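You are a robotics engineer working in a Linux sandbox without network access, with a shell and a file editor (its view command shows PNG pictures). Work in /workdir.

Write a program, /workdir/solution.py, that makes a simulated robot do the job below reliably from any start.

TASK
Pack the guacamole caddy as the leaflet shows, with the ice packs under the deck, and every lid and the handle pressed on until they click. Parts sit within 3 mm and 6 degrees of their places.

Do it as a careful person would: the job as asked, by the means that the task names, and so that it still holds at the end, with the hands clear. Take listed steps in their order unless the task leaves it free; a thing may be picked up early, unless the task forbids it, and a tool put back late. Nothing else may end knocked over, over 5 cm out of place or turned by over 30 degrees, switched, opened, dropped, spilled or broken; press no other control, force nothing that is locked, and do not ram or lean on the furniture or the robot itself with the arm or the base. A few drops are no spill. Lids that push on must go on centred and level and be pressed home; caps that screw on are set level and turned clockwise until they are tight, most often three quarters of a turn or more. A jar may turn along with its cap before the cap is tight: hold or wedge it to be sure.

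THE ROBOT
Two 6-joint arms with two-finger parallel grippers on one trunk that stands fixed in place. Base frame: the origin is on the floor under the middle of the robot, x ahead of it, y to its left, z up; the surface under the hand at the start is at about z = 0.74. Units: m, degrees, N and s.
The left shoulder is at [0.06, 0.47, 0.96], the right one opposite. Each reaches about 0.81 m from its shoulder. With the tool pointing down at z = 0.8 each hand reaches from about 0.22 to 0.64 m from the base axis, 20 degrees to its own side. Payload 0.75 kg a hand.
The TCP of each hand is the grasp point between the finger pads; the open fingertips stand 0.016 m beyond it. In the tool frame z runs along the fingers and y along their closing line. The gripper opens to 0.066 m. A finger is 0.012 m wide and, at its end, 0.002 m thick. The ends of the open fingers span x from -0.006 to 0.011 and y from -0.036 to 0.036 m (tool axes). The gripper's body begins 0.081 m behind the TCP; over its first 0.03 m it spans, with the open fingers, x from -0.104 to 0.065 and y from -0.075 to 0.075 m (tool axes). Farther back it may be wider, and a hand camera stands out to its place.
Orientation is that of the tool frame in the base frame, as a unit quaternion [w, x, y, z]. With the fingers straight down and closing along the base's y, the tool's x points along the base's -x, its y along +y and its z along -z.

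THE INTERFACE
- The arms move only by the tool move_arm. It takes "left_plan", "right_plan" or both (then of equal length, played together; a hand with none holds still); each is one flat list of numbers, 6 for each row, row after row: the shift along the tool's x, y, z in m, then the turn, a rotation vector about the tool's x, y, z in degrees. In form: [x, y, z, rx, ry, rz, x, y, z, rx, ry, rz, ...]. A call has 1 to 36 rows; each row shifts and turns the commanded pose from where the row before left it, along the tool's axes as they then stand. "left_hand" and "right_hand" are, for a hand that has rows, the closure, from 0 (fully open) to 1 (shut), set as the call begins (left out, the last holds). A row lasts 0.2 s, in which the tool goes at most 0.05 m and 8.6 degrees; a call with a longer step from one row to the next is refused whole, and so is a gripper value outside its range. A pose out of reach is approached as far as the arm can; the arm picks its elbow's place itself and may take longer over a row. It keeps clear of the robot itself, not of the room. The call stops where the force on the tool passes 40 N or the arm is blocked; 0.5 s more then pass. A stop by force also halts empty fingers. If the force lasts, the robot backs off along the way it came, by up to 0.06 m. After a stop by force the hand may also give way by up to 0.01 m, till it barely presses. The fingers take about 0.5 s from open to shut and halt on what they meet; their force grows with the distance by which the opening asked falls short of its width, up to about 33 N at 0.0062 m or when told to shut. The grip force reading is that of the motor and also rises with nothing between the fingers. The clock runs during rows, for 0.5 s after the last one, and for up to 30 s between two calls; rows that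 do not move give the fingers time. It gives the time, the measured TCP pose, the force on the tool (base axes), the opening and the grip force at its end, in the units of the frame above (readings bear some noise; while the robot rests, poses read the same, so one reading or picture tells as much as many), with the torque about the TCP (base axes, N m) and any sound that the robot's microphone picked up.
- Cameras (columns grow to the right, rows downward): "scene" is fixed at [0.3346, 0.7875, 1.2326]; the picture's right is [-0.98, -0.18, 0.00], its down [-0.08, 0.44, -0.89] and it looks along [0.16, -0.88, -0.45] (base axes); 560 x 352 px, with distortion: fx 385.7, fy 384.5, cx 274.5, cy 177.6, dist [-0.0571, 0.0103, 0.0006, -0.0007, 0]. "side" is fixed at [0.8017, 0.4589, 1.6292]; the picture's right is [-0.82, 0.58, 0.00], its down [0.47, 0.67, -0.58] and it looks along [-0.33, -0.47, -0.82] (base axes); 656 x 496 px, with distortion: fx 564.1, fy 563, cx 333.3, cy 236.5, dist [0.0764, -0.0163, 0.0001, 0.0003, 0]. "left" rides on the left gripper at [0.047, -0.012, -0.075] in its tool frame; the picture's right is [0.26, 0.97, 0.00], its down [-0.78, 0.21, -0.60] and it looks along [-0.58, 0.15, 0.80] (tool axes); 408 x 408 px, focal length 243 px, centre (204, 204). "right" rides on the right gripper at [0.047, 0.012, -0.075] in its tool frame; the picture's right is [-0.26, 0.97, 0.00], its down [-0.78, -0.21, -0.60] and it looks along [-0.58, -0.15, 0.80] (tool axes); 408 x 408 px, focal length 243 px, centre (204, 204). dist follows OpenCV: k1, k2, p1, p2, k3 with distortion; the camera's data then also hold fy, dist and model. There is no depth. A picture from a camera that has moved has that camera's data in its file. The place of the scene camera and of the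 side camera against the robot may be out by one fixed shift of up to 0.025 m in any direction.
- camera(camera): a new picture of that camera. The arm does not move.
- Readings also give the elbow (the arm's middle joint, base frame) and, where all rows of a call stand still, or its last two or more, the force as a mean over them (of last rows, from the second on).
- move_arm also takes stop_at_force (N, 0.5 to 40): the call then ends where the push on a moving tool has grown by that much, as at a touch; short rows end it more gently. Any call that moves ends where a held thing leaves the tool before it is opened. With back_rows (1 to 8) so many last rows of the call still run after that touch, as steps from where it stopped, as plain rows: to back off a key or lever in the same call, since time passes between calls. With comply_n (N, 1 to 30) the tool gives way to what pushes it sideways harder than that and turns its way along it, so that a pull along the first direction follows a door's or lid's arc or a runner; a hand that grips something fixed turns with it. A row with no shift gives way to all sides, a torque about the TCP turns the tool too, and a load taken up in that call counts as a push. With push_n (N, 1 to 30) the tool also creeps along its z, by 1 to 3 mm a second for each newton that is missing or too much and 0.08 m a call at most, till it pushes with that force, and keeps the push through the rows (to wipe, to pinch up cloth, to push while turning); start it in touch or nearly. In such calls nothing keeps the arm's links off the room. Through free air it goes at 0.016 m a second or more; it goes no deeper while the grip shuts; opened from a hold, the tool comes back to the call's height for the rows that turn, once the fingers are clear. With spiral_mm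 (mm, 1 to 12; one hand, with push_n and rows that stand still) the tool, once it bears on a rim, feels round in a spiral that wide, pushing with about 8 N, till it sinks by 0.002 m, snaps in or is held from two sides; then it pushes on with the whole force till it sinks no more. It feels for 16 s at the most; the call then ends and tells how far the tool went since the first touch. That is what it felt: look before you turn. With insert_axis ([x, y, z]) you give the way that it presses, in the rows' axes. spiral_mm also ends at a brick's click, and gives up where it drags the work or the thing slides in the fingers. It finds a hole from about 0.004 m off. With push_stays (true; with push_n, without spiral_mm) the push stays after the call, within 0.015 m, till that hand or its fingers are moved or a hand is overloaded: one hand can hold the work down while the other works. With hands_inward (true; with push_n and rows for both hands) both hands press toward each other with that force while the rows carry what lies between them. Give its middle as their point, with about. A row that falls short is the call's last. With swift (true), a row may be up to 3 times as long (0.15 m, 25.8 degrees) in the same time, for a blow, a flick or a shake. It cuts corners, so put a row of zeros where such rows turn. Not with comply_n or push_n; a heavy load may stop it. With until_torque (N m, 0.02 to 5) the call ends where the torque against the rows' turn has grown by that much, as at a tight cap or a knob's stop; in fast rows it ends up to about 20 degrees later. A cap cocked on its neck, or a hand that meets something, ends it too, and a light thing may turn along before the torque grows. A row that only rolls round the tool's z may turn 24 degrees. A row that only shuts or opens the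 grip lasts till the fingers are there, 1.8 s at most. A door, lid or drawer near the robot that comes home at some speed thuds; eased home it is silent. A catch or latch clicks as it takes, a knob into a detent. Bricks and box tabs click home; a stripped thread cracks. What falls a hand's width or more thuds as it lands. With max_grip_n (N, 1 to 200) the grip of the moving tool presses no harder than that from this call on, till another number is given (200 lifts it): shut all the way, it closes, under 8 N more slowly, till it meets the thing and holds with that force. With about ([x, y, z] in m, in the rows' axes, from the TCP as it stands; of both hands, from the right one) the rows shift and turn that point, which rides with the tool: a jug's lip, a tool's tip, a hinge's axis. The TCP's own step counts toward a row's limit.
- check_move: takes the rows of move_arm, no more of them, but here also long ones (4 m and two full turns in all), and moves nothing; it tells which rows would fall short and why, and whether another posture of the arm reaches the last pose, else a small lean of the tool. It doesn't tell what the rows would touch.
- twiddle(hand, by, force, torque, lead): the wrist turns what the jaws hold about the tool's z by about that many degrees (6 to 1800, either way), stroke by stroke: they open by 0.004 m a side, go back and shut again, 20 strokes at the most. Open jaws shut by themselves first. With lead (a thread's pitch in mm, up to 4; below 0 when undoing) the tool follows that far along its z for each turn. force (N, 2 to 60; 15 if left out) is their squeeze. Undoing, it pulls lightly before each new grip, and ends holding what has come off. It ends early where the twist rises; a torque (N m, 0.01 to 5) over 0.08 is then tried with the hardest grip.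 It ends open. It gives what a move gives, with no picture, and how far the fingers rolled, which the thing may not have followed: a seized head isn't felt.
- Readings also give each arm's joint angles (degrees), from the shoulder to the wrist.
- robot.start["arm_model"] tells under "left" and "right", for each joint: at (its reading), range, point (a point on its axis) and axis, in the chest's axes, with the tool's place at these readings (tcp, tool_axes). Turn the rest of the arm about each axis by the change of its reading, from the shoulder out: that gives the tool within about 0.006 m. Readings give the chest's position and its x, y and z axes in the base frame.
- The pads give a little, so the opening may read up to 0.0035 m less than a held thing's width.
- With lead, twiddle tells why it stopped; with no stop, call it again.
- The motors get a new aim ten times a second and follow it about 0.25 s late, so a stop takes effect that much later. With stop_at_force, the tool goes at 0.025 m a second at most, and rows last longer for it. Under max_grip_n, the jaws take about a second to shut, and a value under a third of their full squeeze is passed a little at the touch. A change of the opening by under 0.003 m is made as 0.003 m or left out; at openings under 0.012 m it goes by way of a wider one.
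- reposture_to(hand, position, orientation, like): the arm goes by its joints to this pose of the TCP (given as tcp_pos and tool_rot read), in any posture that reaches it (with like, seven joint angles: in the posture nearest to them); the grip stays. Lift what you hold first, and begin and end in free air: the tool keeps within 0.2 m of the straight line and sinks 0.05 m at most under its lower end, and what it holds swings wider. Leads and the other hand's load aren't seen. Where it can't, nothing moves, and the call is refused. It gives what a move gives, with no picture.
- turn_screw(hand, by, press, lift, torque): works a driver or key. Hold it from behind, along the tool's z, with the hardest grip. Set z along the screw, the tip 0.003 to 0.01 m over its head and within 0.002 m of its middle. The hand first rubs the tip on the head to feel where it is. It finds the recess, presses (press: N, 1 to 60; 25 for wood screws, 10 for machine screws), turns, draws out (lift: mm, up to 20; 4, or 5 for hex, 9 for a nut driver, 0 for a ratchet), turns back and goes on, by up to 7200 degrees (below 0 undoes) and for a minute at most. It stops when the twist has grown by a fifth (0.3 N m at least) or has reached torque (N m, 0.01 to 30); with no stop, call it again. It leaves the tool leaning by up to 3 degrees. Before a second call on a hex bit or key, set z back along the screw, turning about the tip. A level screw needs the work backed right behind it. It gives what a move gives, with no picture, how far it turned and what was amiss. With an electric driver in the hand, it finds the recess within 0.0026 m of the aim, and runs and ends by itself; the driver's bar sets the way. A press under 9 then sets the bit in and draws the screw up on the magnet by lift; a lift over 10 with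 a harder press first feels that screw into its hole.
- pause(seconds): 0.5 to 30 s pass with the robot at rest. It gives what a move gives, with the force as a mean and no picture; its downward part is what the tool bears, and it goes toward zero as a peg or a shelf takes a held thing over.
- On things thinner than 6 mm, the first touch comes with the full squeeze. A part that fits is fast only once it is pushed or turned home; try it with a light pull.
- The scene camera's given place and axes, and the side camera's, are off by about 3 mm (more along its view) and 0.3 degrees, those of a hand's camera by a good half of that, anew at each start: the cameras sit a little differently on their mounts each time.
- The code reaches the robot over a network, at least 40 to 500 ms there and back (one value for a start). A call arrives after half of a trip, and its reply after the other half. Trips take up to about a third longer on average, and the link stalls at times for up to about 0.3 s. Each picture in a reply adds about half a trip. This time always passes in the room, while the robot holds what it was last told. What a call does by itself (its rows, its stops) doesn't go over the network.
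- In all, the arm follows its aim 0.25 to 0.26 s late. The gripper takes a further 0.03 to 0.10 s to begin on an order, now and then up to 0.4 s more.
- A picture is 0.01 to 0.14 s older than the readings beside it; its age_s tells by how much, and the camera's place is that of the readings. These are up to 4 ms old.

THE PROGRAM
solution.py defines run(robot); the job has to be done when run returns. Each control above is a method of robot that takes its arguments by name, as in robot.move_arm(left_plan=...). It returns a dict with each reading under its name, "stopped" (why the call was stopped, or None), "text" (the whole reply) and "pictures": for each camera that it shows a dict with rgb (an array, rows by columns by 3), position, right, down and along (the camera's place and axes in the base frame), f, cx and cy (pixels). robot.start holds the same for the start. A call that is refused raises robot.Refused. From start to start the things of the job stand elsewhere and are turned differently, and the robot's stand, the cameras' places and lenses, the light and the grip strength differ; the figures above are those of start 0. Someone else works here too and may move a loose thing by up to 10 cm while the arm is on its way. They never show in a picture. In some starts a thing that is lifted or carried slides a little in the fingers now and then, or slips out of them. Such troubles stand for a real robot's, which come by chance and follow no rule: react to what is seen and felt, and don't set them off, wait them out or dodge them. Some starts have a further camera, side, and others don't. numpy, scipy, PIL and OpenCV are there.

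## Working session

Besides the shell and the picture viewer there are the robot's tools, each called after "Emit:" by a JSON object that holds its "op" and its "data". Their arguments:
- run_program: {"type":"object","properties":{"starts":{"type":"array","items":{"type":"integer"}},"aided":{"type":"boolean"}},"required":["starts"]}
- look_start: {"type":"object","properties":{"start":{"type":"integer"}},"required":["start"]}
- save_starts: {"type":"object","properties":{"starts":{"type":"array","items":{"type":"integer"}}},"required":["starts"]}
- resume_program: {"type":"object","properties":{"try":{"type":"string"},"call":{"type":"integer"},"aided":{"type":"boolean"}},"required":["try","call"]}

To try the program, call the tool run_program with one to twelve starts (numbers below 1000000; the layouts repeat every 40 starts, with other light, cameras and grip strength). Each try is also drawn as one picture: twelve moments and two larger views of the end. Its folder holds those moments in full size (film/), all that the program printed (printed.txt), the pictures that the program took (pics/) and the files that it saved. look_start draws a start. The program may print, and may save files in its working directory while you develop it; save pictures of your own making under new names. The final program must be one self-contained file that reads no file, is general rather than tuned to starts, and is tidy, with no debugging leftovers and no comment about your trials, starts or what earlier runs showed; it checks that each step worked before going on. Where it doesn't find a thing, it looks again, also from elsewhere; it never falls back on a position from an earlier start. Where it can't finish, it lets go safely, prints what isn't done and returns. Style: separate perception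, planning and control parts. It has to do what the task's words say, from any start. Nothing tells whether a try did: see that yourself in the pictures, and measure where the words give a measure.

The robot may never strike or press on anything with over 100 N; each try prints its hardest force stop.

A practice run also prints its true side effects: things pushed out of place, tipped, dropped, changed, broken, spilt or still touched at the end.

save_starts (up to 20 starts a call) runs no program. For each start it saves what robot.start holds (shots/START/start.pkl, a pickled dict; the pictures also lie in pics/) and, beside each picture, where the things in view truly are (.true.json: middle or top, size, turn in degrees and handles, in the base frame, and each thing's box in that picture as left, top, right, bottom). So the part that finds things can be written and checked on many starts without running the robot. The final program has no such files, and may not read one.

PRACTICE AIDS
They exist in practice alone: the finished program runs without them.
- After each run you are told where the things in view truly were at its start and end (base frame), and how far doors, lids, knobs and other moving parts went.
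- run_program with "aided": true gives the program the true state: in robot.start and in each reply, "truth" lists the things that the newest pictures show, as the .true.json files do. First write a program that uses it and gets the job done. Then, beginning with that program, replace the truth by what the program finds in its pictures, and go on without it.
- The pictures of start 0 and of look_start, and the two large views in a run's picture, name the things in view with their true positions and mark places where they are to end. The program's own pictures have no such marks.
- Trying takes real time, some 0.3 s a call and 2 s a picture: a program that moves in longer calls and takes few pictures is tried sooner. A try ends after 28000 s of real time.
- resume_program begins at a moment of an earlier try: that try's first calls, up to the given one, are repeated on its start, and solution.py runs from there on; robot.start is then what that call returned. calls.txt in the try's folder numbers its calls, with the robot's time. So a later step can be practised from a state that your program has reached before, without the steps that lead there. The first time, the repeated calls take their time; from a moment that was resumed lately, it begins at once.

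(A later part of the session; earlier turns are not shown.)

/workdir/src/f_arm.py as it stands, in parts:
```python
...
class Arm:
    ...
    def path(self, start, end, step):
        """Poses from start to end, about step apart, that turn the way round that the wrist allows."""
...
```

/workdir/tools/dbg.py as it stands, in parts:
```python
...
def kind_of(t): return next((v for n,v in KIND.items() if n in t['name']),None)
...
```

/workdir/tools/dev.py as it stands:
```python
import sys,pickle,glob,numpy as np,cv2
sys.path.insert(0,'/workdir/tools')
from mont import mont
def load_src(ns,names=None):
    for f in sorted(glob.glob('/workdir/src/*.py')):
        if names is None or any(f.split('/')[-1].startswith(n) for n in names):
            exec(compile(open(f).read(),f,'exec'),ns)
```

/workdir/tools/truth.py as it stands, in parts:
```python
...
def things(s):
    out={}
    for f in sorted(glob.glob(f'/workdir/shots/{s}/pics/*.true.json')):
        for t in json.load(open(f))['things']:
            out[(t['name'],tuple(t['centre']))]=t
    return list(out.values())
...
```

```bash
cd /workdir && cat src/e_planning.py
```

```text
# ======================================================================
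# Planning
# ======================================================================

# Where the fingers take a part (mm, degrees): the middle of the bite, the way that the hand faces, the width
# between the pads, the height of the fingertips, how far up the pads the bite lies, and the opening to come with.
Grip = namedtuple("Grip", "at heading width floor depth opening")
GRIPS = {
    "base": [Grip((-78.75, y), heading, 2.5, 42, 7, 26) for y in (-80, -40, 0) for heading in (90, -90)],
    "deck": [Grip(at, heading + flip, width, 1.5, 3, width + 16) for flip in (0, 180) for at, heading, width in
             (((0, -16), 90, 26), ((-36, -52), 0, 26), ((36, -52), 0, 26), ((-36, 32), 0, 50))],
    "ice": [Grip((0, 0), 90, 55, 7.5, 3, 66)],
    "tub": [Grip((0, 0), 90, 54, 33, 7, 66)],
    "cover": [Grip((0, 0), 90, 13, 12, 6, 36)],
    "lid": [Grip((0, 0), 0, 16, 11.5, 6, 36)],
    "shaker": [Grip((0, 0), 0, 23, 76, 9, 42)],
    "handle": [Grip((0, 0), 90, 22, 124, 11, 44)],
    **{colour: [Grip((0, 0), 0, 50, 33, 8, 66)] for colour in CUP_HOLES},
}
# A place for a part: its pose on a carrier, the depth from the first possible touch, and whether it must click.
Seat = namedtuple("Seat", "kind carrier pose depth snaps")
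# A way to hold a part: the tool's pose in the part's frame.
Grasp = namedtuple("Grasp", "cost arm grip hold")


def leaflet(scene):
    """The seats in the order of the leaflet's steps."""
    base, deck, tub = (scene.of_kind(kind)[0] for kind in ("base", "deck", "tub"))
    cups = [scene.of_kind(colour)[0] for colour in CUP_HOLES]

    def seat(kind, carrier, at, height, depth, yaw=0, snaps=False):
        return Seat(kind, carrier, flat(at[0] * MM, at[1] * MM, height * MM, yaw), depth * MM, snaps)

    return [*[seat("ice", base, (0, side * ICE_POCKET), 4, 5, 90) for side in SIDES],
            seat("deck", base, (0, 0), 44, 13),
            seat("tub", deck, TUB_SLOT, -19, 27, 90),
            *[seat(each.kind, deck, CUP_HOLES[each.kind], -18, 26) for each in cups],
            seat("cover", tub, (0, 0), 44, 6, snaps=True),
            *[seat("lid", each, (0, 0), 44, 6, snaps=True) for each in cups],
            seat("shaker", deck, SHAKER_HOLE, -40, 48),
            seat("handle", base, (0, 0), 28, 29, snaps=True)]


def lattice(low, high, spacing):
    """Points on the faces of a box (mm)."""
    points = np.array(list(product(*[np.linspace(a, b, int((b - a) / spacing) + 2) for a, b in zip(low, high)])))
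    return points[((points == low) | (points == high)).any(1)] * MM


def finger_points():
    rings = [FINGER[:4] + (FINGER[4:] - FINGER[:4]) * share for share in np.linspace(0, 1, 17)]
    return np.concatenate([*rings, *[(ring + ring[[2, 3, 0, 1]]) / 2 for ring in rings], CARRIAGE])


FINGER_POINTS = finger_points()
BODY_POINTS = np.concatenate([lattice((-35, -76, -100), (20, 76, -75), 18), lattice((40, -26, -100), (65, 26, -71), 14),
                              lattice((-120, -40, -145), (-45, 40, -92), 22), lattice((-45, -40, -220), (45, 40, -100), 35)])
BODY_MARGIN = 8 * MM


def holding(grip, pitch, lean):
    rot = pointing(0, grip.heading, pitch, lean)[:3, :3]
    tips = np.concatenate([jaw(FINGER[:4], grip.width * MM, side) for side in SIDES]) @ rot.T
    bite = rot @ (2.8, 0, 16 - grip.depth) * MM
    return frame(np.r_[np.multiply(grip.at, MM) - bite[:2], grip.floor * MM - tips[:, 2].min()], rot)


def likenesses(part):
    """The turns that leave a part as it is."""
    return [flat(0, 0, 0, yaw) for yaw in range(0, 360, part.period or 15)]


def hull_points(shape):
    """Points all over a part, for checking what it would touch."""
    start, end = shape.lines[:2]
    counts = (np.linalg.norm(end - start, axis=1) / (12 * MM)).astype(int) + 1
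    points = np.concatenate([np.linspace(a, b, n, endpoint=False) for a, b, n in zip(start, end, counts)])
    return points[np.unique(np.round(points / (8 * MM)), axis=0, return_index=True)[1]]


HULLS = {kind: hull_points(shape) for kind, shape in SHAPES.items()}


class Planner:
    """Chooses grasps, resting places, viewpoints and routes from what the scene holds."""

    def __init__(self, scene):
        self.scene = scene
        self.reserved = []

    @staticmethod
    def room(points, bodies):
        return min([shape.room(carry(inverse(pose), points)).min() for shape, pose in bodies], default=1)

    def hand_room(self, pose, opening, bodies):
        fingers = np.concatenate([jaw(FINGER_POINTS, opening, side) for side in SIDES])
        return min(self.room(carry(pose, fingers), bodies), self.room(carry(pose, BODY_POINTS), bodies) - BODY_MARGIN)

    @staticmethod
    def strain(arm, pose, rise):
        """What it costs an arm to work at a pose and that far above it; infinite out of reach."""
        q = arm.joints(pose)
        slack = min(arm.linkage.slack(q), arm.linkage.slack(arm.joints(raised(pose, rise))))
        return np.inf if slack < 0 else abs(q[5]) / 120 + 3 / (slack + 2)

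    def best_turn(self, arm, part, pose, hold, opening, bodies, rise):
        """The cost of the easiest of a part's likenesses for a hand with this hold, and that likeness."""
        best = np.inf, None
        turns = [(self.strain(arm, pose @ like @ hold, rise), like) for like in likenesses(part)]
        for cost, like in sorted(turns, key=lambda each: each[0]):
            if cost >= best[0]:
                break
            room = self.hand_room(pose @ like @ hold, opening, bodies) / MM
            if room > 0 and cost + 10 / (room + 2) < best[0]:
                best = cost + 10 / (room + 2), like
        return best

    def styles(self, part):
        leans = (0, 10, -10, 20, -20) if part.kind == "handle" else (0, 5, -5) if part.kind in ("ice", "tub") else (0,)
        options = [(pitch / 12 + abs(lean) / max(leans[-2:] + (1,)) * 3 + abs(grip.at[0]) / 20, grip, pitch, lean)
                   for grip in GRIPS[part.kind] for pitch in range(0, 46, 5) for lean in leans]
        return [(cost, grip, holding(grip, pitch, lean)) for cost, grip, pitch, lean in sorted(options)]

    def grasps(self, arm, part, pose):
        """All the ways in which a hand can take a part at a pose, the easiest first."""
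        bodies, rise, found = self.scene.bodies(part), 0.11 if part.kind == "handle" else 0.07, []
        for cost, grip, hold in self.styles(part):
            extra, like = self.best_turn(arm, part, pose, hold, grip.opening * MM, bodies, rise)
            if like is not None:
                found.append(Grasp(cost + extra, arm, grip, like @ hold))
        return sorted(found, key=lambda grasp: grasp.cost)

    def setting(self, grasp, part, goal, hold=None):
        """The cost of setting a part down at a goal, and the likeness of the goal to aim for."""
        hold = grasp.hold if hold is None else hold
        return self.best_turn(grasp.arm, part, goal, hold, (grasp.grip.width + 2) * MM, self.scene.bodies(part), 0.08)

    def transfer(self, part, grasps, goal):
        """The best of these grasps for bringing a part to a goal, or None."""
        best = None
        for grasp in grasps:
            if best and grasp.cost > best.cost:
                break
            cost = grasp.cost + self.setting(grasp, part, goal)[0]
            if cost < (best.cost if best else np.inf):
                best = grasp._replace(cost=cost)
        return best

    def spots(self, part):
        """Free places on the bare table, each with the room around it."""
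        ground, bodies = self.scene.ground, self.scene.bodies(part) + self.reserved
        for x, y, yaw in product(np.arange(0.24, 0.44, 0.03), np.arange(-0.48, 0.3, 0.04), range(0, part.period or 1, 15)):
            pose = flat(x, y, TABLE, yaw)
            points = carry(pose, HULLS[part.kind])
            if ground.beyond(points).max(1).min() > 22 * MM and ground.is_bare(points):
                room = min(self.room(points, bodies), 50 * MM)
                if room > 20 * MM:
                    yield pose, room

    def relay(self, part, grasps, arm, goal):
        """A grasp and a spot for putting a part down, from where an arm can then bring it to a goal."""
        onward = [Grasp(cost, arm, grip, hold) for cost, grip, hold in self.styles(part)]
        onward = [grasp._replace(cost=grasp.cost + self.setting(grasp, part, goal)[0]) for grasp in onward]
        onward = sorted(onward, key=lambda grasp: grasp.cost)[:3]
        options = []
        for spot, room in self.spots(part):
            ease = min(grasp.cost + self.strain(arm, spot @ like @ grasp.hold, 0.07)
                       for grasp in onward for like in likenesses(part)[::1 if part.period else 4])
            # The middle of the table is kept for what has to pass from one hand to the other.
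            aside = 8 * max(spot[1, 3] + 0.25, 0) * any(grasp.arm is arm for grasp in grasps)
            options.append((ease + aside + 0.06 / room + 2 * distance(spot, part.world()), spot))
        best = None
        for ease, spot in sorted(options, key=lambda option: option[0]):
            if ease == np.inf or best and ease + grasps[0].cost > best[0]:
                break
            first = self.transfer(part, grasps[:8], spot)
            if first and (best is None or ease + first.cost < best[0]) and self.transfer(part, onward, spot):
                best = ease + first.cost, first, spot
        return best and best[1:]

    @staticmethod
    def sweep(start, end, count=7):
        step = gap(end, start)
        return [nudged(start, step * share) for share in np.linspace(0, 1, count)]

    def in_the_way(self, base, poses):
        return [part for part in self.scene.parts if part.found and part is not base and part.parent is not base
                and self.room(carry(part.world(), HULLS[part.kind]), [(base.shape, pose) for pose in poses]) < 14 * MM]

    def stretch(self, arm, pose):
        """How far the arm has to reach out to the farthest seat of a base at this pose."""
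        seats = carry(pose, np.array([(*at, 0) for at in (*CUP_HOLES.values(), TUB_SLOT, (0, -ICE_POCKET))]) * MM)
        return np.linalg.norm((seats - arm.linkage.shoulder)[:, :2], axis=1).max()

    def berth(self, arm, base):
        """Where to draw the base so that an arm reaches all its seats: firm on the board, with little to clear."""
        start, options = base.world(), []
        for dx, dy, yaw in product(np.arange(-0.18, 0.01, 0.01), np.arange(-0.08, 0.041, 0.01), range(0, 31, 10)):
            pose = flat(start[0, 3] + dx, start[1, 3] + dy, BOARD, yaw)
            if self.scene.ground.beyond(carry(pose, [(0, SOCKET * MM, 0), (-70 * MM, 0, 0)])).max() < -12 * MM:
                options.append((100 * max(self.stretch(arm, pose) - 0.58, 0) + 5 * np.hypot(dx, dy) - yaw / 30, pose))
        best = np.inf, start, []
        for cost, pose in sorted(options, key=lambda option: option[0]):
            if cost > best[0]:
                break
            blocking = self.in_the_way(base, self.sweep(start, pose))
            cost += sum(50 if part.kind == "deck" else 2.5 for part in blocking)
            if cost < best[0]:
                best = cost, pose, blocking
        return best[1:]

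    def tucked(self, arm, pose):
        """The pose, drawn toward the shoulder as far as it takes to reach it."""
        inward = unit((arm.linkage.shoulder - pose[:3, 3]) * [1, 1, 0])
        for _ in range(20):
            if arm.joints(pose)[2] > arm.linkage.low[2]:
                break
            pose = nudged(pose, np.r_[5 * MM * inward, 0, 0, 0])
        return pose

    def route(self, arm, goal):
        """Poses from the hand to a goal: as low as clears everything, for the hand and for what it holds."""
        start = arm.world()
        held = [part for part in self.scene.parts if part.parent is arm]
        bodies = self.scene.bodies(*held) + [(SHAPES["board"], self.scene.ground.board)]

        def room(pose):
            return min([self.hand_room(pose, arm.width, bodies)]
                       + [self.room(carry(pose @ part.local, HULLS[part.kind]), bodies) for part in held])

        needed = min(15 * MM, room(start) - 2 * MM, room(goal) - 2 * MM)
        poses = arm.path(start, goal, 0.03)
        if all(room(pose) > needed for pose in poses):
            return poses
        for level in np.arange(max(start[2, 3], goal[2, 3]), 1.12, 0.02):
            over = [self.tucked(arm, raised(pose, level - pose[2, 3])) for pose in (start, goal)]
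            poses = arm.path(*over, 0.03)
            if all(room(pose) > 15 * MM for pose in poses):
                break
        return arm.path(start, over[0], 0.02) + over[:1] + poses + over[1:] + arm.path(over[1], goal, 0.02)

    def viewpoint(self, arm, target, others=(), ranges=(0.14, 0.18, 0.22, 0.26, 0.3), heading=None):
        """A pose that shows a point in the free half of the picture, clear of the other hand at its poses."""
        bearing = np.degrees(np.arctan2(*(target - arm.linkage.shoulder)[1::-1]))
        heading, bodies, options = bearing if heading is None else heading, self.scene.bodies(), []
        for reach, pitch, swing in product(ranges, range(10, 56, 15), range(-60, 61, 15)):
            pose = pointing(target, bearing + swing, pitch) @ frame((0.02, 0, -reach))
            options.append((20 * reach + abs(pitch - 25) / 30 + abs(wrap(bearing + swing - heading)) / 20, pose))
        hand = np.r_[BODY_POINTS, jaw(FINGER_POINTS[::9], WIDEST, 1), jaw(FINGER_POINTS[::9], WIDEST, -1)]
        keep_off = cKDTree(np.concatenate([carry(pose, hand) for pose in others])) if others else None
        for _, pose in sorted(options, key=lambda option: option[0]):
            if (arm.linkage.slack(arm.joints(pose)) > 2 and self.hand_room(pose, WIDEST, bodies) > 25 * MM
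                    and (keep_off is None or keep_off.query(carry(pose, hand))[0].min() > 0.06)):
                return pose
        return None
```

```bash
cd /workdir && cat src/f_arm.py; cat tools/dbg.py tools/t_plan.py tools/t_survey.py; cat solution.py | tail -60
```

```text
# ======================================================================
# Control: one arm
# ======================================================================


class Linkage:
    """Kinematics of an arm. Angles are in degrees: waist, shoulder, elbow, forearm, pitch, roll."""

    USED = [0, 1, 3, 4, 5, 6]

    def __init__(self, model, chest):
        point = np.array(model["point"])
        upper, fore = point[3] - point[1], point[5] - point[3]
        self.shoulder = np.array(chest) + point[1]
        self.upper, self.fore = np.linalg.norm(upper), np.linalg.norm(fore)
        self.hand = np.linalg.norm(model["tcp"] - point[5])
        self.bend = np.degrees(np.arctan2(upper[:2] @ unit(fore[:2]), upper[2])) - model["at"][1]
        self.links = (0 * Z, self.upper * turn(Y, self.bend)[:, 2], 0 * Z, self.fore * Z, 0 * Z, self.hand * Z)
        self.low, self.high = (np.array(model["range"])[self.USED] + [8, -8]).T
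        self.low[[2, 4]] = self.bend + 23, 15
        pose = frame(np.array(chest) + model["tcp"], np.array(model["tool_axes"]).T)
        axes = self.forward(self.solve(pose))[1][3:].T
        self.signs = np.sign((axes * np.array(model["axis"])[self.USED]).sum(1))

    def forward(self, q):
        """The tool's pose, and how it moves for each radian of each joint."""
        rot, place, axes, points = np.eye(3), self.shoulder, [], []
        for axis, angle, link in zip((Z, Y, Y, Z, Y, Z), q, self.links):
            axes.append(rot @ axis)
            points.append(place)
            rot = rot @ turn(axis, angle)
            place = place + rot @ link
        return frame(place, rot), np.hstack([np.cross(axes, place - np.array(points)), axes]).T

    def solve(self, pose):
        """The elbow-up angles for a pose; one that is too far gets a straight arm."""
        x, y, z = pose[:3, 3] - self.hand * pose[:3, 2] - self.shoulder
        span = np.clip(np.sqrt(x * x + y * y + z * z), 0.05, self.upper + self.fore - MM)
        bearing, slope = np.degrees([np.arctan2(y, x), np.arctan2(np.hypot(x, y), z)])
        up, down = (np.degrees(np.arccos((a * a + span * span - b * b) / (2 * a * span)))
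                    for a, b in ((self.upper, self.fore), (self.fore, self.upper)))
        wrist = (turn(Z, bearing) @ turn(Y, slope + down)).T @ pose[:3, :3]
        hand = np.arctan2(wrist[1, 2], wrist[0, 2]), np.arccos(np.clip(wrist[2, 2], -1, 1)), \
            np.arctan2(wrist[2, 1], -wrist[2, 0])
        return np.array([bearing, slope - up - self.bend, up + down + self.bend, *np.degrees(hand)])

    def slack(self, q):
        """How many degrees the angles stay off the ends of their useful range."""
        return np.minimum(q - self.low, self.high - q).min(-1)


class Friction:
    """Learns by how many degrees each joint's aim has to lead it before it moves."""

    SCATTER = np.array([0.1, 0.16, 0.25, 0.18, 0.2, 0.18])

    def __init__(self):
        self.learnt = np.zeros((6, 2))
        self.cov = np.array([np.diag([0.2, half * 0.25]) ** 2 for half in self.band(np.zeros(6))[1]])

    @staticmethod
    def band(q):
        shoulder = 0.85 + 0.011 * q[1]
        return np.array([0, 0.55 - shoulder, 0.15, 0.1, -0.2, 0]), np.array([0.17, shoulder, 0.47, 0.1, 0.17, 0.12])

    def lead(self, q, way):
        middle, half = self.band(q)
        return middle + self.learnt[:, 0] + way * np.maximum(half + self.learnt[:, 1], 0.3 * half)

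    def doubt(self, degrees):
        self.cov[:, 0, 0] += degrees ** 2

    def learn(self, way, shortfall):
        for j in np.flatnonzero(way):
            row = np.array([1, way[j]])
            gain = self.cov[j] @ row / (row @ self.cov[j] @ row + self.SCATTER[j] ** 2)
            self.learnt[j] += gain * np.clip(shortfall[j], -0.8, 0.8)
            self.cov[j] -= np.outer(gain, row @ self.cov[j])


class Arm:
    """Moves one hand to true poses, making up for the errors of its readings and for friction.

    error holds what the pictures tell: joint offsets (6), a twist of the hand (6), a shift of the
    arm's foot (3) and a small twist that is only valid near the present posture (6)."""

    STIFFNESS = np.array([135, 240, 320, 30, 120, 8.0])
    SPREAD = np.r_[np.radians([1.5, 1.5, 1.5, 2, 2, 2.5]), [1.5 * MM] * 3, np.radians([0.4] * 3), [2 * MM] * 3,
                   [0.6 * MM] * 3, np.radians([0.15] * 3)]

    def __init__(self, robot, side):
        self.robot, self.side = robot, side
        self.linkage = Linkage(robot.start["arm_model"][side], robot.start["chest position"])
        self.friction = Friction()
        self.error = np.zeros(len(self.SPREAD))
        self.clicks = 0
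        self.read(robot.start)
        self.aim = self.linkage.forward(self.q)[0]
        self.mount = inverse(self.aim) @ camera_pose(robot.start["pictures"][side])
        self.lens, self.cast = self.mount, None

    def read(self, reply):
        q = np.array(reply[self.side + "_joint angles"])[Linkage.USED] * self.linkage.signs
        pose, motion = self.linkage.forward(q)
        shift = np.radians(motion[:3])
        miss = reply[self.side + "_tcp_pos"] - pose[:3, 3]
        self.q = q + shift.T @ np.linalg.solve(shift @ shift.T + 1e-5 * np.eye(3), miss)
        self.width = reply[self.side + "_gripper_width"]
        self.force = np.array(reply[self.side + "_ft_force"])
        self.stopped = reply["stopped"]
        self.clicks += "click" in reply["text"]

    def picture(self):
        picture = self.robot.camera(camera=self.side)["pictures"][self.side]
        self.q = self.linkage.solve(camera_pose(picture) @ inverse(self.mount))
        if self.cast is None:
            self.cast = colour_cast(picture)
        return picture

    def locate(self, q):
        """The true pose at these readings, and how it moves with each entry of error."""
        pose, motion = self.linkage.forward(q + np.degrees(self.error[:6]))
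        pose = nudged(pose @ nudged(np.eye(4), self.error[6:12]), self.drift())
        return pose, np.hstack([motion, np.kron(np.eye(2), pose[:3, :3]), np.eye(6)[:, :3], np.eye(6)])

    def drift(self):
        return self.error[15:] + np.r_[self.error[12:15], 0, 0, 0]

    def world(self):
        return self.locate(self.q)[0]

    def joints(self, pose):
        pose = nudged(pose, -self.drift()) @ inverse(nudged(np.eye(4), self.error[6:12]))
        return self.linkage.solve(pose) - np.degrees(self.error[:6])

    def path(self, start, end, step):
        """Poses from start to end, about step apart, that turn the way round that the wrist allows."""
        change = self.joints(end) - self.joints(start)
        swing = change[0] - change[5]
        rest = rotvec(start[:3, :3].T @ turn(Z, -swing) @ end[:3, :3])
        wrists = [pose[:3, 3] - self.linkage.hand * pose[:3, 2] for pose in (start, end)]
        length = max(np.linalg.norm(end[:3, 3] - start[:3, 3]), 0.3 * np.linalg.norm(gap(end, start)[3:]),
                     0.3 * np.radians(abs(swing)) * (abs(swing) > 90))
        poses = []
        for t in np.linspace(0, 1, int(length / step) + 2)[1:]:
            rot = turn(Z, swing * t) @ start[:3, :3] @ spin(rest * t)
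            poses.append(frame(wrists[0] + (wrists[1] - wrists[0]) * t + self.linkage.hand * rot[:, 2], rot))
        return poses

    def send(self, aims, **options):
        """Plays a list of joint aims as rows of move_arm."""
        rows = []
        for q in aims:
            step = gap(self.linkage.forward(q)[0], self.aim)
            count = int(max(np.linalg.norm(step[:3]) / 0.049, np.degrees(np.linalg.norm(step[3:])) / 8.4)) + 1
            for _ in range(count):
                back = self.aim[:3, :3].T
                rows.append(np.r_[back @ step[:3], np.degrees(back @ step[3:])] / count)
                self.aim = nudged(self.aim, step / count)
        for chunk in np.array_split(rows, (len(rows) + 35) // 36):
            self.read(self.robot.move_arm(**{self.side + "_plan": chunk.ravel().tolist()}, **options))
            if self.stopped:
                self.aim = self.linkage.forward(self.q)[0]
                self.friction.doubt(0.5)
                return

    def drive(self, track, touching=False):
        """Takes the joints along a track, each aim leading by its friction, and then lets them rest."""
        way, held, ways = np.zeros(6), self.q, []
        for q in track:
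            moving = np.abs(q - held) > 0.03
            way, held = np.where(moving, np.sign(q - held), way), np.where(moving, q, held)
            ways.append(way)
        aims = [q + self.friction.lead(q, w) for q, w in zip([self.q, *track], [ways[0], *ways])]
        rest = track[-1] + self.friction.lead(track[-1], way * [0.6, 0.5, 0.5, 1, 1, 1])
        self.friction.doubt(0.03 + min(0.004 * np.abs(track[-1] - self.q).max(), 0.15))
        self.send(aims + [aims[-1], rest])
        if not (touching or self.stopped):
            self.friction.learn(way, track[-1] - self.q)

    def follow(self, poses, touching=False):
        """Goes through the poses, easing into the last."""
        track = [self.joints(pose) for pose in poses]
        last = track[-1] - ([self.q] + track)[-2]
        if np.abs(last).max() > 1.5:
            track[-1:] = [track[-1] - last * share for share in (0.4, 0.1, 0)]
        self.drive(track, touching)

    def glide(self, goal, step=0.02, touching=False):
        self.follow(self.path(self.world(), goal, step), touching)

    def trim(self, goal, focus, touching=False):
        """A short move that brings the focus (a point in the tool's frame) to where it lies at the goal.

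        Small corrections are left to the wrist, which has the least friction."""
        pose, motion = self.locate(self.q)
        free = np.abs(self.joints(goal) - self.q) > [0.2, 0.12, 0.6, -1, -1, -1]
        weigh = transport(pose[:3, :3] @ focus) / np.repeat([0.3 * MM, 0.008], 3)[:, None]
        change = np.zeros(6)
        change[free] = np.linalg.lstsq(weigh @ motion[:, :6][:, free], weigh @ gap(goal, pose), rcond=None)[0]
        change = np.degrees(change) * (np.abs(change) > np.radians(0.05))
        count = int(np.linalg.norm(goal[:3, 3] - pose[:3, 3]) / (6 * MM)) + 1
        self.drive([self.q + change * (k + 1) / count for k in range(count)], touching)

    def press(self, newtons, point):
        """Pushes straight down through a point of the base frame for a moment, then lets off."""
        pose, motion = self.locate(self.q)
        torque = -(transport(point - pose[:3, 3]) @ motion[:, :6])[2]
        way = np.clip(torque / 0.03, -1, 1)
        aims = [self.q + self.friction.lead(self.q, way) + np.degrees(torque * newtons * share / self.STIFFNESS)
                for share in (0, 0.25, 0.5, 0.75, 1, 1, 1, 0.5)]
        self.send(aims + [self.q + self.friction.lead(self.q, 0)])

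    def jaws(self, opening, squeeze=200):
        still = [self.q + self.friction.lead(self.q, 0)]
        closure = float(np.clip(1 - opening / WIDEST, 0, 1))
        self.send(still * 4, max_grip_n=squeeze, **{self.side + "_hand": closure})
from dev import *
import time
load_src(globals(),['a_','b_','c_','d_','e_','f_','g_'])
np.set_printoptions(linewidth=200,suppress=True,precision=2)
KIND={'ice':'ice','deck':'deck','guacamole':'tub','cup lid':'lid','cover':'cover','shaker':'shaker','handle':'handle','caddy':'base','red':'red','purple':'purple','cilantro':'green','yellow':'yellow','board':'board'}
def kind_of(t): return next((v for n,v in KIND.items() if n in t['name']),None)
def overlay(view,bodies,scale=2,gamma=.8,crop=None):
    im=(255*(np.clip(view.image[...,::-1],0,255)/255.)**gamma).astype(np.uint8)
    e=(view.free>0)&grown(view.free==0,1); im[e]=(0,0,255)
    x0,y0,x1,y1=crop or (0,0,408,408)
    im=cv2.resize(im[y0:y1,x0:x1],None,fx=scale,fy=scale,interpolation=cv2.INTER_CUBIC)
    for k,(sh,po) in enumerate(bodies):
        P,uv,n,c=view.outline(sh,po,bodies[:k]+bodies[k+1:])
        for (u,v),ci in zip(uv,c):
            cv2.circle(im,(int(((u-x0+.5)*scale-.5)*16),int(((v-y0+.5)*scale-.5)*16)),12,(255,0,255) if ci else (0,255,255),-1,cv2.LINE_AA,4)
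    return np.ascontiguousarray(im[::-1,::-1])
class Fake:
    def __init__(s,start): s.start=start
from dbg import *
import truth as T
class G(Ground):
    def __init__(s,b): s.board=b
    def is_bare(s,p): return p[:,0].min()>s.board[0,3]-.39
def build(s):
    st=T.start(s); A=[Arm(Fake(st),k) for k in('left','right')]; sc=Scene(A)
    ts=T.things(s); dk=[t for t in ts if 'deck' in t['name']][0]['centre']; sc.ground=G(flat(dk[0]-.06,dk[1]-.295,.74))
    ts=[t for t in ts if kind_of(t) not in(None,'base','board')]+[dict(name='caddy',centre=[dk[0]-.03,dk[1]-.295,.7805],tilt=0,yaw=-90)]
    for t in ts:
        k=kind_of(t); p=next(p for p in sc.of_kind(k) if not p.found); po=sc.resting(p,*t['centre'][:2],t['yaw']+(90 if k in('deck','base','handle') else 0))[0]
        if k=='deck': po[2,3]=.761
        p.local=po
    return sc,Planner(sc)
def desc(g,pose):
    t=pose@g.hold; h=g.hold
    return '%s%.0f/%.0f'%(g.arm.side[0],np.degrees(np.arccos(-h[2,2])),g.cost)
def run(s):
    t0=time.time(); sc,pl=build(s); L,R=sc.arms; base=sc.parts[0]; out=[]
    miss=[p.kind for p in sc.parts if not p.found]
    if miss: print(s,'no truth',miss); return
    goal,block=pl.berth(R,base); out.append('base%s %.0f %.3f'%((goal-base.world())[:2,3].round(2),yaw_of(goal),pl.stretch(R,goal)))
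    pl.reserved=[(base.shape,p) for p in pl.sweep(base.world(),goal)]
    def grasps(p): return sorted(pl.grasps(L,p,p.world())+pl.grasps(R,p,p.world()),key=lambda g:g.cost)
    def relay(p,to):
        r=pl.relay(p,grasps(p),R,to)
        if not r: out.append('FAIL-relay-'+p.kind); return
        out.append('%s>%s%s'%(p.kind,desc(r[0],p.world()),r[1][:2,3].round(2))); p.local=r[1]
    for p in block: relay(p,flat(.42,-.25,.82,30 if not p.period else 120))
    g=pl.transfer(base,pl.grasps(R,base,base.world()),goal); out.append(desc(g,goal) if g else 'FAIL-drag'); base.local=goal; pl.reserved=[]
    done=[]
    for seat in leaflet(sc):
        p=next(p for p in sc.of_kind(seat.kind) if p not in done); to=seat.carrier.world()@seat.pose
        g=pl.transfer(p,grasps(p),to)
        if not g or g.cost>9:
            relay(p,to); g=pl.transfer(p,grasps(p),to)
        out.append(p.kind[:3]+':'+desc(g,to) if g else 'FAIL-'+p.kind); p.local=to; done.append(p)
    print(s,'%.0fs'%(time.time()-t0),*out,flush=True)
for s in map(int,sys.argv[1:]): run(s)
from dbg import *
import truth as T
def run(s,show=False,verbose=False):
    L=pickle.load(open(f'/workdir/runs/010_start{s}/log.pkl','rb'))
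    A={k:Arm(Fake(L['start']),k) for k in('left','right')}; sc=Scene(list(A.values())); V=[]
    t0=time.time()
    for p in L['pics']:
        a=A[p['side']]; a.q=a.linkage.solve(camera_pose(p['pic'])@inverse(a.mount)); a.width=p['width']
        if a.cast is None: a.cast=colour_cast(p['pic'])
        V.append(View(a,p['pic']))
    if verbose:
        f0=View.fit
        def fit(self,shape,*k,**kw):
            r=f0(self,shape,*k,**kw); print(' ',V.index(self),[n for n,x in SHAPES.items() if x is shape][0],r and '%d %.2f'%r[3:],end=';'); return r
        View.fit=fit
    sc.open_with(V); dt=time.time()-t0
    ts=T.things(s); dk=[t for t in ts if 'deck' in t['name']][0]['centre']
    ts=[t for t in ts if kind_of(t) not in(None,'base','board')]+[dict(name='caddy',centre=[dk[0]-.03,dk[1]-.295,.7805],tilt=0,yaw=-90)]
    P=[];Q=[];N=[]
    for p in sc.parts:
        if not p.found: continue
        c=carry(p.world(),Z*p.shape.high[2]/2); t=min((t for t in ts if kind_of(t)==p.kind),key=lambda t:np.linalg.norm(c-t['centre'])); P.append(c);Q.append(t['centre']);N.append((p,t))
    P,Q=np.array(P),np.array(Q); d=P-Q; m=np.median(d,0); ok=np.linalg.norm(d-m,axis=1)<.02
    cp,cq=P[ok].mean(0),Q[ok].mean(0); a_,b_=P[ok]-cp,Q[ok]-cq; th=np.degrees(np.arctan2((b_[:,0]*a_[:,1]-b_[:,1]*a_[:,0]).sum(),(a_[:,:2]*b_[:,:2]).sum()))
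    e=(P-cp-(Q-cq)@turn(Z,th).T)*1000; e[:,2]=d[:,2]*1000
    bad=[f'{p.kind}{x.round(1)}t{tilt_of(p.world()):.0f}/{t["tilt"]}' for (p,t),x in zip(N,e) if np.abs(x).max()>2 or abs(tilt_of(p.world())-t['tilt'])>4]
    be=(sc.ground.board[:2,3]-cp[:2]-((np.array([dk[0]-.06,dk[1]-.295,0])-cq)@turn(Z,th).T)[:2])*1000
    print(f'{s}: {dt:.0f}s off{((cp-cq)*1000)[:2].round(0)} {th:.1f} med {np.median(np.abs(e),0)} board{be.round(0)} {yaw_of(sc.ground.board):.0f} lens',*[((a.lens-a.mount)[:3,3]*1000).round(1) for a in A.values()],'MISSING',[p.kind for p in sc.parts if not p.found],*bad,flush=True)
    if show:
        for v in V: v.refresh()
        mont([overlay(v,sc.bodies()+[(SHAPES['board'],sc.ground.board)],1) for v in V],'/workdir/view/a.png',4)
    return sc,V
if __name__=='__main__':
    S=list(map(int,sys.argv[1:])) or [0,2,3,5,7,9,11,14,18,21,28,33]
    for s in S: run(s,len(S)==1,len(S)==1)
            way, held = np.where(moving, np.sign(q - held), way), np.where(moving, q, held)
            ways.append(way)
        aims = [q + self.friction.lead(q, w) for q, w in zip([self.q, *track], [ways[0], *ways])]
        rest = track[-1] + self.friction.lead(track[-1], way * [0.6, 0.5, 0.5, 1, 1, 1])
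        self.friction.doubt(0.03 + min(0.004 * np.abs(track[-1] - self.q).max(), 0.15))
        self.send(aims + [aims[-1], rest])
        if not (touching or self.stopped):
            self.friction.learn(way, track[-1] - self.q)

    def follow(self, poses, touching=False):
        """Goes through the poses, easing into the last."""
        track = [self.joints(pose) for pose in poses]
        last = track[-1] - ([self.q] + track)[-2]
        if np.abs(last).max() > 1.5:
            track[-1:] = [track[-1] - last * share for share in (0.4, 0.1, 0)]
        self.drive(track, touching)

    def glide(self, goal, step=0.02, touching=False):
        self.follow(self.path(self.world(), goal, step), touching)

    def trim(self, goal, focus, touching=False):
        """A short move that brings the focus (a point in the tool's frame) to where it lies at the goal.

        Small corrections are left to the wrist, which has the least friction."""
        pose, motion = self.locate(self.q)
        free = np.abs(self.joints(goal) - self.q) > [0.2, 0.12, 0.6, -1, -1, -1]
        weigh = transport(pose[:3, :3] @ focus) / np.repeat([0.3 * MM, 0.008], 3)[:, None]
        change = np.zeros(6)
        change[free] = np.linalg.lstsq(weigh @ motion[:, :6][:, free], weigh @ gap(goal, pose), rcond=None)[0]
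        change = np.degrees(change) * (np.abs(change) > np.radians(0.05))
        count = int(np.linalg.norm(goal[:3, 3] - pose[:3, 3]) / (6 * MM)) + 1
        self.drive([self.q + change * (k + 1) / count for k in range(count)], touching)

    def press(self, newtons, point):
        """Pushes straight down through a point of the base frame for a moment, then lets off."""
        pose, motion = self.locate(self.q)
        torque = -(transport(point - pose[:3, 3]) @ motion[:, :6])[2]
        way = np.clip(torque / 0.03, -1, 1)
        aims = [self.q + self.friction.lead(self.q, way) + np.degrees(torque * newtons * share / self.STIFFNESS)
                for share in (0, 0.25, 0.5, 0.75, 1, 1, 1, 0.5)]
        self.send(aims + [self.q + self.friction.lead(self.q, 0)])

    def jaws(self, opening, squeeze=200):
        still = [self.q + self.friction.lead(self.q, 0)]
        closure = float(np.clip(1 - opening / WIDEST, 0, 1))
        self.send(still * 4, max_grip_n=squeeze, **{self.side + "_hand": closure})

import pickle
WIDEST=.066
def camera_pose(picture):
    u, _, v = np.linalg.svd(np.stack([picture["right"], picture["down"], picture["along"]], 1))
    return frame(picture["position"], u @ v)
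def run(robot):
    np.set_printoptions(linewidth=200,suppress=True,precision=2)
    R=Arm(robot,'right'); L=Arm(robot,'left'); out=[]
    for a,P in ((L,[(.30,.06,1.04,0,8),(.44,.06,1.0,0,16),(.50,.26,1.0,0,10),(.30,.33,1.04,0,8)]),(R,[(.30,-.42,1.04,0,8),(.50,-.42,1.0,0,10),(.48,-.18,1.0,10,12),(.30,-.17,1.04,0,8),(.42,-.33,.88,0,5),(.44,-.12,.89,30,10)])):
        for p in P:
            g=pointing(p[:3],*p[3:]); a.glide(g,.04); d=gap(a.world(),g); print(a.side,a.q,a.linkage.slack(a.q).round(1),d[:3]*1000,np.degrees(d[3:]))
            r=robot.camera(camera=a.side); out.append(dict(side=a.side,pic=r['pictures'][a.side],truth=r.get('truth'),width=a.width,q=a.q))
    pickle.dump(dict(pics=out,start=robot.start),open('log.pkl','wb'))
```

View /workdir/start0/pics/000_scene.png

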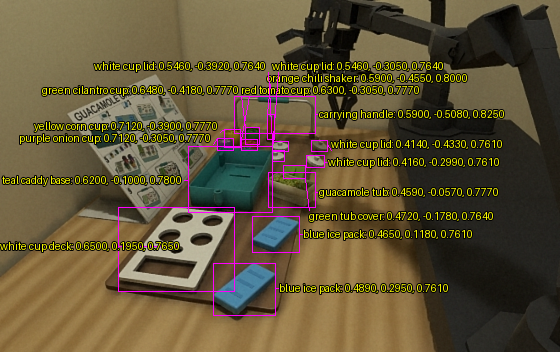

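View /workdir/start0/pics/000_side.png

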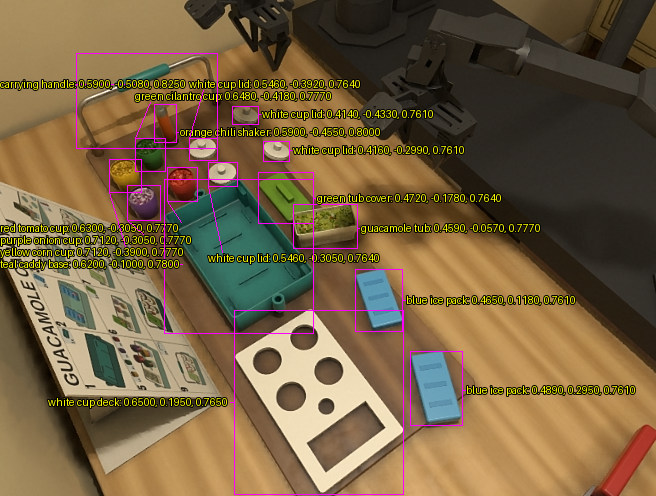

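```bash
cd /workdir && cat tools/dev.py tools/truth.py tools/mont.py; python -c "
import sys; sys.path.insert(0,'tools')
import truth as T
for t in T.things(0): print(t)
"; (cd tools; timeout 500 python t_survey.py 0 3 11 18)
```

```text
import sys,pickle,glob,numpy as np,cv2
sys.path.insert(0,'/workdir/tools')
from mont import mont
def load_src(ns,names=None):
    for f in sorted(glob.glob('/workdir/src/*.py')):
        if names is None or any(f.split('/')[-1].startswith(n) for n in names):
            exec(compile(open(f).read(),f,'exec'),ns)
import json,glob,pickle
def things(s):
    out={}
    for f in sorted(glob.glob(f'/workdir/shots/{s}/pics/*.true.json')):
        for t in json.load(open(f))['things']:
            out[(t['name'],tuple(t['centre']))]=t
    return list(out.values())
def start(s): return pickle.load(open(f'/workdir/shots/{s}/start.pkl','rb'))
import sys,glob,cv2,numpy as np,os
def mont(files,out,cols=4,scale=1.0,rot=False,gamma=1.0,label=True):
    ims=[]
    for f in files:
        i=cv2.imread(f) if isinstance(f,str) else f.copy()
        if rot: i=np.ascontiguousarray(i[::-1,::-1])
        if gamma!=1: i=(255*(i/255.)**gamma).astype(np.uint8)
        if scale!=1: i=cv2.resize(i,None,fx=scale,fy=scale,interpolation=cv2.INTER_CUBIC)
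        if label and isinstance(f,str): cv2.putText(i,os.path.basename(f)[:-4],(3,14),0,.5,(0,255,255),1)
        ims.append(i)
    h=max(i.shape[0] for i in ims); w=max(i.shape[1] for i in ims)
    ims=[cv2.copyMakeBorder(i,0,h-i.shape[0],0,w-i.shape[1],0) for i in ims]
    while len(ims)%cols: ims.append(np.zeros_like(ims[0]))
    cv2.imwrite(out,np.vstack([np.hstack(ims[i:i+cols]) for i in range(0,len(ims),cols)]))
if __name__=='__main__':
    import argparse
    a=argparse.ArgumentParser(); a.add_argument('f',nargs='+'); a.add_argument('-o',default='/workdir/view/a.png'); a.add_argument('-c',type=int,default=4); a.add_argument('-s',type=float,default=1); a.add_argument('-r',action='store_true'); a.add_argument('-g',type=float,default=1)
    a=a.parse_args(); mont(a.f,a.o,a.c,a.s,a.r,a.g)
{'name': 'blue ice pack', 'centre': [0.489, 0.295, 0.761], 'size': [0.055, 0.11, 0.018], 'yaw': -26.0, 'tilt': 0, 'foot_top_z': [0.752, 0.77], 'box': [410, 351, 462, 425]}
{'name': 'blue ice pack', 'centre': [0.465, 0.118, 0.761], 'size': [0.055, 0.11, 0.018], 'yaw': -20.0, 'tilt': 0, 'foot_top_z': [0.752, 0.77], 'box': [355, 269, 402, 331]}
{'name': 'white cup deck', 'centre': [0.65, 0.195, 0.765], 'size': [0.254, 0.152, 0.008], 'yaw': -90.0, 'tilt': 0, 'foot_top_z': [0.761, 0.769], 'box': [234, 310, 403, 494]}
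{'name': 'guacamole tub', 'centre': [0.459, -0.057, 0.777], 'size': [0.054, 0.114, 0.05], 'yaw': 67.0, 'tilt': 0, 'foot_top_z': [0.752, 0.802], 'box': [293, 204, 357, 248]}
{'name': 'red tomato cup', 'centre': [0.63, -0.305, 0.777], 'size': [0.05, 0.05, 0.05], 'yaw': -90.0, 'tilt': 0, 'foot_top_z': [0.752, 0.802], 'box': [167, 167, 197, 201]}
{'name': 'purple onion cup', 'centre': [0.712, -0.305, 0.777], 'size': [0.05, 0.05, 0.05], 'yaw': -90.0, 'tilt': 0, 'foot_top_z': [0.752, 0.802], 'box': [127, 185, 160, 220]}
{'name': 'green cilantro cup', 'centre': [0.648, -0.418, 0.777], 'size': [0.05, 0.05, 0.05], 'yaw': 2.0, 'tilt': 0, 'foot_top_z': [0.752, 0.802], 'box': [135, 138, 165, 171]}
{'name': 'yellow corn cup', 'centre': [0.712, -0.39, 0.777], 'size': [0.05, 0.05, 0.05], 'yaw': -90.0, 'tilt': 0, 'foot_top_z': [0.752, 0.802], 'box': [109, 159, 141, 192]}
{'name': 'orange chili shaker', 'centre': [0.59, -0.455, 0.8], 'size': [0.024, 0.023, 0.096], 'yaw': -90.0, 'tilt': 0, 'foot_top_z': [0.752, 0.848], 'box': [154, 104, 176, 142]}
{'name': 'green tub cover', 'centre': [0.472, -0.178, 0.764], 'size': [0.061, 0.121, 0.024], 'yaw': 0.0, 'tilt': 0, 'foot_top_z': [0.752, 0.776], 'box': [258, 172, 313, 223]}
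{'name': 'white cup lid', 'centre': [0.546, -0.305, 0.764], 'size': [0.057, 0.057, 0.024], 'yaw': -90.0, 'tilt': 0, 'foot_top_z': [0.752, 0.776], 'box': [208, 162, 237, 186]}
{'name': 'white cup lid', 'centre': [0.546, -0.392, 0.764], 'size': [0.057, 0.057, 0.024], 'yaw': -90.0, 'tilt': 0, 'foot_top_z': [0.752, 0.776], 'box': [189, 138, 217, 160]}
{'name': 'white cup lid', 'centre': [0.416, -0.299, 0.761], 'size': [0.057, 0.057, 0.024], 'yaw': 38.0, 'tilt': 22, 'foot_top_z': [0.735, 0.787], 'box': [263, 141, 289, 161]}
{'name': 'white cup lid', 'centre': [0.414, -0.433, 0.761], 'size': [0.057, 0.057, 0.024], 'yaw': -99.0, 'tilt': 20, 'foot_top_z': [0.738, 0.784], 'box': [232, 106, 258, 124]}
{'name': 'carrying handle', 'centre': [0.59, -0.508, 0.825], 'size': [0.293, 0.022, 0.146], 'yaw': 0.0, 'tilt': 0, 'foot_top_z': [0.752, 0.898], 'box': [76, 53, 217, 148]}
{'name': 'teal caddy base', 'centre': [0.62, -0.1, 0.78], 'size': [0.301, 0.16, 0.057], 'yaw': -90.0, 'tilt': 0, 'foot_top_z': [0.752, 0.809], 'box': [164, 179, 313, 333]}
0: 4s off[7. 1.] 0.2 med [0.21 0.51 0.08] board[-0. -1.] 0 lens [-0.5 -0.3 -0.3] [ 3.   3.5 -0.8] MISSING []
3: 3s off[-1. -2.] -0.5 med [0.22 0.6  0.1 ] board[-2.  1.] -0 lens [-0.8  0.8 -1. ] [-2.8 -1.5 -4. ] MISSING [] ice[-0.7  2.2  0.1]t0/0
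11: 4s off[2. 3.] 0.7 med [0.24 0.26 0.07] board[-12.  -6.] 2 lens [ 0.3  1.5 -0.5] [-1.   0.8  1.3] MISSING ['deck', 'handle'] cover[2.  0.  0.2]t0/0
18: 3s off[6. 3.] 0.3 med [0.59 0.37 0.04] board[ 1. -3.] 0 lens [-1.  -0.5  2. ] [-0.3 -0.3 -2. ] MISSING [] purple[2.1 0.3 0. ]t0/0 handle[-5.6 -2.8  0. ]t0/0
```

```bash
cd /workdir/tools && (timeout 500 python t_plan.py 0 3 & timeout 500 python t_plan.py 11 18; wait); python - <<'E'
import truth as T
from dbg import kind_of
for s in range(40):
    ts=T.things(s); d=[t for t in ts if 'deck' in t['name']]
    print(s,d[0]['centre'][:2] if d else None,*['%s(%.2f,%.2f,%d,t%d)'%(kind_of(t)[:3],*t['centre'][:2],t['yaw']%180,t['tilt']) for t in ts if kind_of(t) in('ice','tub','cover')])
E
```

```text
11 13s base[-0.11 -0.02] 20 0.616 tub>r5/2[ 0.36 -0.4 ] cover>r0/1[ 0.36 -0.24] r5/7 ice>l0/1[ 0.3 -0. ] ice:r0/4 ice>l20/4[ 0.3  -0.08] ice:r10/6 deck>l35/7[ 0.33 -0.  ] dec:r10/6 tub:r10/5 red:r15/5 FAIL-relay-purple FAIL-purple gre:r15/5 yel:r35/7 cov:r15/4 lid:r15/4 lid:r15/4 lid:r0/2 lid:r0/3 sha:r15/4 han:r18/4
0 14s base[-0.11 -0.03] 20 0.594 tub>r0/2[ 0.3  -0.24] cover>r0/2[ 0.27 -0.4 ] r0/6 ice>l0/2[0.24 0.04] ice:r0/4 ice>l0/2[0.24 0.04] ice:r10/5 FAIL-relay-deck FAIL-deck tub:r10/5 red:r10/4 pur:r30/7 gre:r5/7 yel:r25/6 cover>r0/1[ 0.3  -0.24] cov:r10/3 lid:r10/4 lid:r10/3 lid:r0/2 lid:r5/4 sha:r5/3 han:r10/3
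18 12s base[-0.1 -0. ] 30 0.575 tub>r0/1[ 0.27 -0.32] r0/6 ice>l0/1[ 0.24 -0.  ] ice:r0/4 ice>l0/1[ 0.24 -0.04] ice:r0/4 deck>l30/7[0.3  0.04] dec:r5/6 tub:r0/4 red:r5/4 pur:r25/6 gre:r0/4 yel:r25/6 cov:r0/3 lid:r5/3 lid:r5/3 lid:r0/2 lid:r0/2 sha:r0/3 han:r5/2
3 16s base[-0.11 -0.02] 30 0.635 tub>l10/3[ 0.24 -0.08] cover>r0/1[ 0.3  -0.24] r10/7 ice>l0/2[0.24 0.08] ice:r10/5 ice>l0/1[0.24 0.08] ice:r15/6 FAIL-relay-deck FAIL-deck tub:r20/6 red:r20/5 pur:r35/7 gre:r5/4 yel:r25/6 cover>r0/1[ 0.3  -0.24] cov:r20/5 lid:r20/5 lid:r20/4 lid:r5/2 lid:r0/3 sha:r15/4 han:r20/5
0 [0.65, 0.195] ice(0.49,0.29,154,t0) ice(0.47,0.12,160,t0) tub(0.46,-0.06,67,t0) cov(0.47,-0.18,0,t0)
1 [0.65, 0.195] ice(0.46,0.25,162,t0) ice(0.44,0.14,92,t0) tub(0.44,0.04,4,t0) cov(0.47,-0.18,0,t0)
2 [0.65, 0.195] ice(0.45,0.34,76,t16) ice(0.42,0.12,77,t10) tub(0.48,-0.05,12,t0) cov(0.41,-0.21,119,t9)
3 [0.65, 0.245] ice(0.52,0.41,12,t8) ice(0.50,0.17,0,t0) tub(0.47,0.03,0,t0) cov(0.44,-0.12,57,t0)
4 [0.65, 0.245] ice(0.43,0.31,134,t0) ice(0.44,0.17,170,t0) tub(0.47,0.03,0,t0) cov(0.44,-0.10,117,t0)
5 [0.65, 0.245] ice(0.41,0.35,30,t11) ice(0.50,0.21,42,t0) tub(0.46,-0.03,71,t0) cov(0.44,-0.13,77,t0)
6 [0.65, 0.195] ice(0.49,0.32,105,t0) ice(0.45,0.13,157,t0) tub(0.43,-0.02,145,t0) cov(0.47,-0.18,0,t0)
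7 [0.65, 0.195] ice(0.49,0.28,114,t0) ice(0.50,0.12,0,t0) tub(0.43,-0.02,105,t0) cov(0.44,-0.14,41,t0)
8 [0.65, 0.245] ice(0.40,0.29,12,t12) ice(0.50,0.17,0,t0) tub(0.42,0.05,86,t12) cov(0.43,-0.12,148,t0)
9 [0.65, 0.195] ice(0.46,0.30,142,t0) ice(0.44,0.12,62,t0) tub(0.43,-0.01,31,t0) cov(0.44,-0.16,63,t0)
10 [0.65, 0.195] ice(0.37,0.11,96,t6) ice(0.45,0.22,58,t0) tub(0.47,-0.00,152,t0) cov(0.41,-0.14,85,t9)
11 [0.7, 0.145] ice(0.51,0.30,57,t10) ice(0.49,0.06,120,t0) tub(0.51,-0.09,3,t0) cov(0.48,-0.24,83,t0)
12 [0.65, 0.195] ice(0.40,0.24,65,t8) ice(0.47,0.12,77,t0) tub(0.46,-0.01,144,t0) cov(0.45,-0.16,118,t0)
13 [0.65, 0.245] ice(0.37,0.16,20,t0) ice(0.50,0.17,0,t0) tub(0.47,0.03,0,t0) cov(0.47,-0.13,0,t0)
14 [0.65, 0.195] ice(0.39,0.17,45,t8) ice(0.50,0.12,0,t0) tub(0.47,-0.02,0,t0) cov(0.43,-0.15,102,t0)
15 [0.65, 0.195] ice(0.49,0.32,8,t0) ice(0.47,0.15,97,t0) tub(0.45,0.01,98,t0) cov(0.45,-0.13,85,t0)
16 [0.65, 0.145] ice(0.43,0.24,153,t0) ice(0.49,0.12,83,t0) tub(0.49,-0.06,171,t0) cov(0.47,-0.23,0,t0)
17 [0.65, 0.195] ice(0.46,0.32,11,t0) ice(0.44,0.10,100,t0) tub(0.46,-0.03,4,t0) cov(0.47,-0.18,0,t0)
18 [0.65, 0.095] ice(0.50,0.27,98,t0) ice(0.42,0.04,74,t11) tub(0.47,-0.12,0,t0) cov(0.42,-0.29,34,t12)
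19 [0.65, 0.195] ice(0.46,0.31,62,t0) ice(0.46,0.14,71,t0) tub(0.43,0.01,88,t0) cov(0.43,-0.18,12,t0)
20 [0.65, 0.195] ice(0.47,0.28,95,t0) ice(0.45,0.13,177,t0) tub(0.44,-0.03,99,t0) cov(0.47,-0.18,0,t0)
21 [0.65, 0.195] ice(0.47,0.32,48,t0) ice(0.46,0.12,33,t0) tub(0.47,-0.02,0,t0) cov(0.44,-0.16,90,t0)
22 [0.65, 0.245] ice(0.42,0.29,66,t10) ice(0.46,0.20,90,t0) tub(0.47,0.04,138,t0) cov(0.44,-0.14,12,t0)
23 [0.65, 0.145] ice(0.47,0.24,91,t0) ice(0.42,0.15,116,t11) tub(0.45,-0.07,22,t0) cov(0.42,-0.20,75,t10)
24 [0.65, 0.195] ice(0.43,0.31,20,t0) ice(0.47,0.15,165,t0) tub(0.47,-0.02,0,t0) cov(0.42,-0.22,86,t10)
25 [0.65, 0.195] ice(0.50,0.32,2,t0) ice(0.50,0.12,0,t0) tub(0.46,-0.01,5,t0) cov(0.47,-0.18,0,t0)
26 [0.65, 0.195] ice(0.43,0.26,123,t0) ice(0.45,0.12,148,t0) tub(0.47,-0.02,0,t0) cov(0.47,-0.18,0,t0)
27 [0.65, 0.195] ice(0.50,0.31,50,t0) ice(0.47,0.13,42,t0) tub(0.46,-0.00,133,t0) cov(0.47,-0.18,0,t0)
28 [0.65, 0.195] ice(0.47,0.30,129,t0) ice(0.50,0.12,0,t0) tub(0.36,0.12,8,t83) cov(0.42,-0.06,166,t14)
29 [0.65, 0.195] ice(0.51,0.31,28,t0) ice(0.48,0.17,13,t0) tub(0.47,0.03,0,t0) cov(0.44,-0.16,127,t0)
30 [0.65, 0.145] ice(0.43,0.27,165,t0) ice(0.50,0.13,159,t0) tub(0.44,-0.08,48,t0) cov(0.43,-0.23,14,t0)
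31 [0.65, 0.195] ice(0.41,0.15,167,t13) ice(0.50,0.12,0,t0) tub(0.45,-0.01,82,t0) cov(0.41,-0.17,86,t10)
32 [0.65, 0.145] ice(0.40,0.20,58,t8) ice(0.48,0.08,52,t0) tub(0.40,-0.06,179,t16) cov(0.47,-0.23,0,t0)
33 [0.65, 0.245] ice(0.41,0.28,9,t13) ice(0.47,0.15,97,t0) tub(0.44,0.03,93,t0) cov(0.47,-0.13,0,t0)
34 [0.65, 0.195] ice(0.42,0.28,125,t11) ice(0.42,0.12,134,t11) tub(0.47,-0.02,0,t0) cov(0.46,-0.14,78,t0)
35 [0.65, 0.195] ice(0.39,0.20,73,t7) ice(0.50,0.12,0,t0) tub(0.41,-0.01,33,t14) cov(0.47,-0.16,171,t0)
36 [0.65, 0.195] ice(0.47,0.31,129,t0) ice(0.46,0.12,56,t0) tub(0.44,-0.05,4,t0) cov(0.41,-0.20,175,t15)
37 [0.65, 0.195] ice(0.49,0.31,75,t0) ice(0.44,0.17,123,t0) tub(0.47,-0.02,0,t0) cov(0.45,-0.17,99,t0)
38 [0.65, 0.195] ice(0.48,0.32,68,t0) ice(0.50,0.12,0,t0) tub(0.43,-0.02,17,t0) cov(0.46,-0.15,91,t0)
39 [0.65, 0.195] ice(0.40,0.26,23,t10) ice(0.47,0.11,149,t0) tub(0.41,-0.02,95,t11) cov(0.47,-0.14,35,t0)
```

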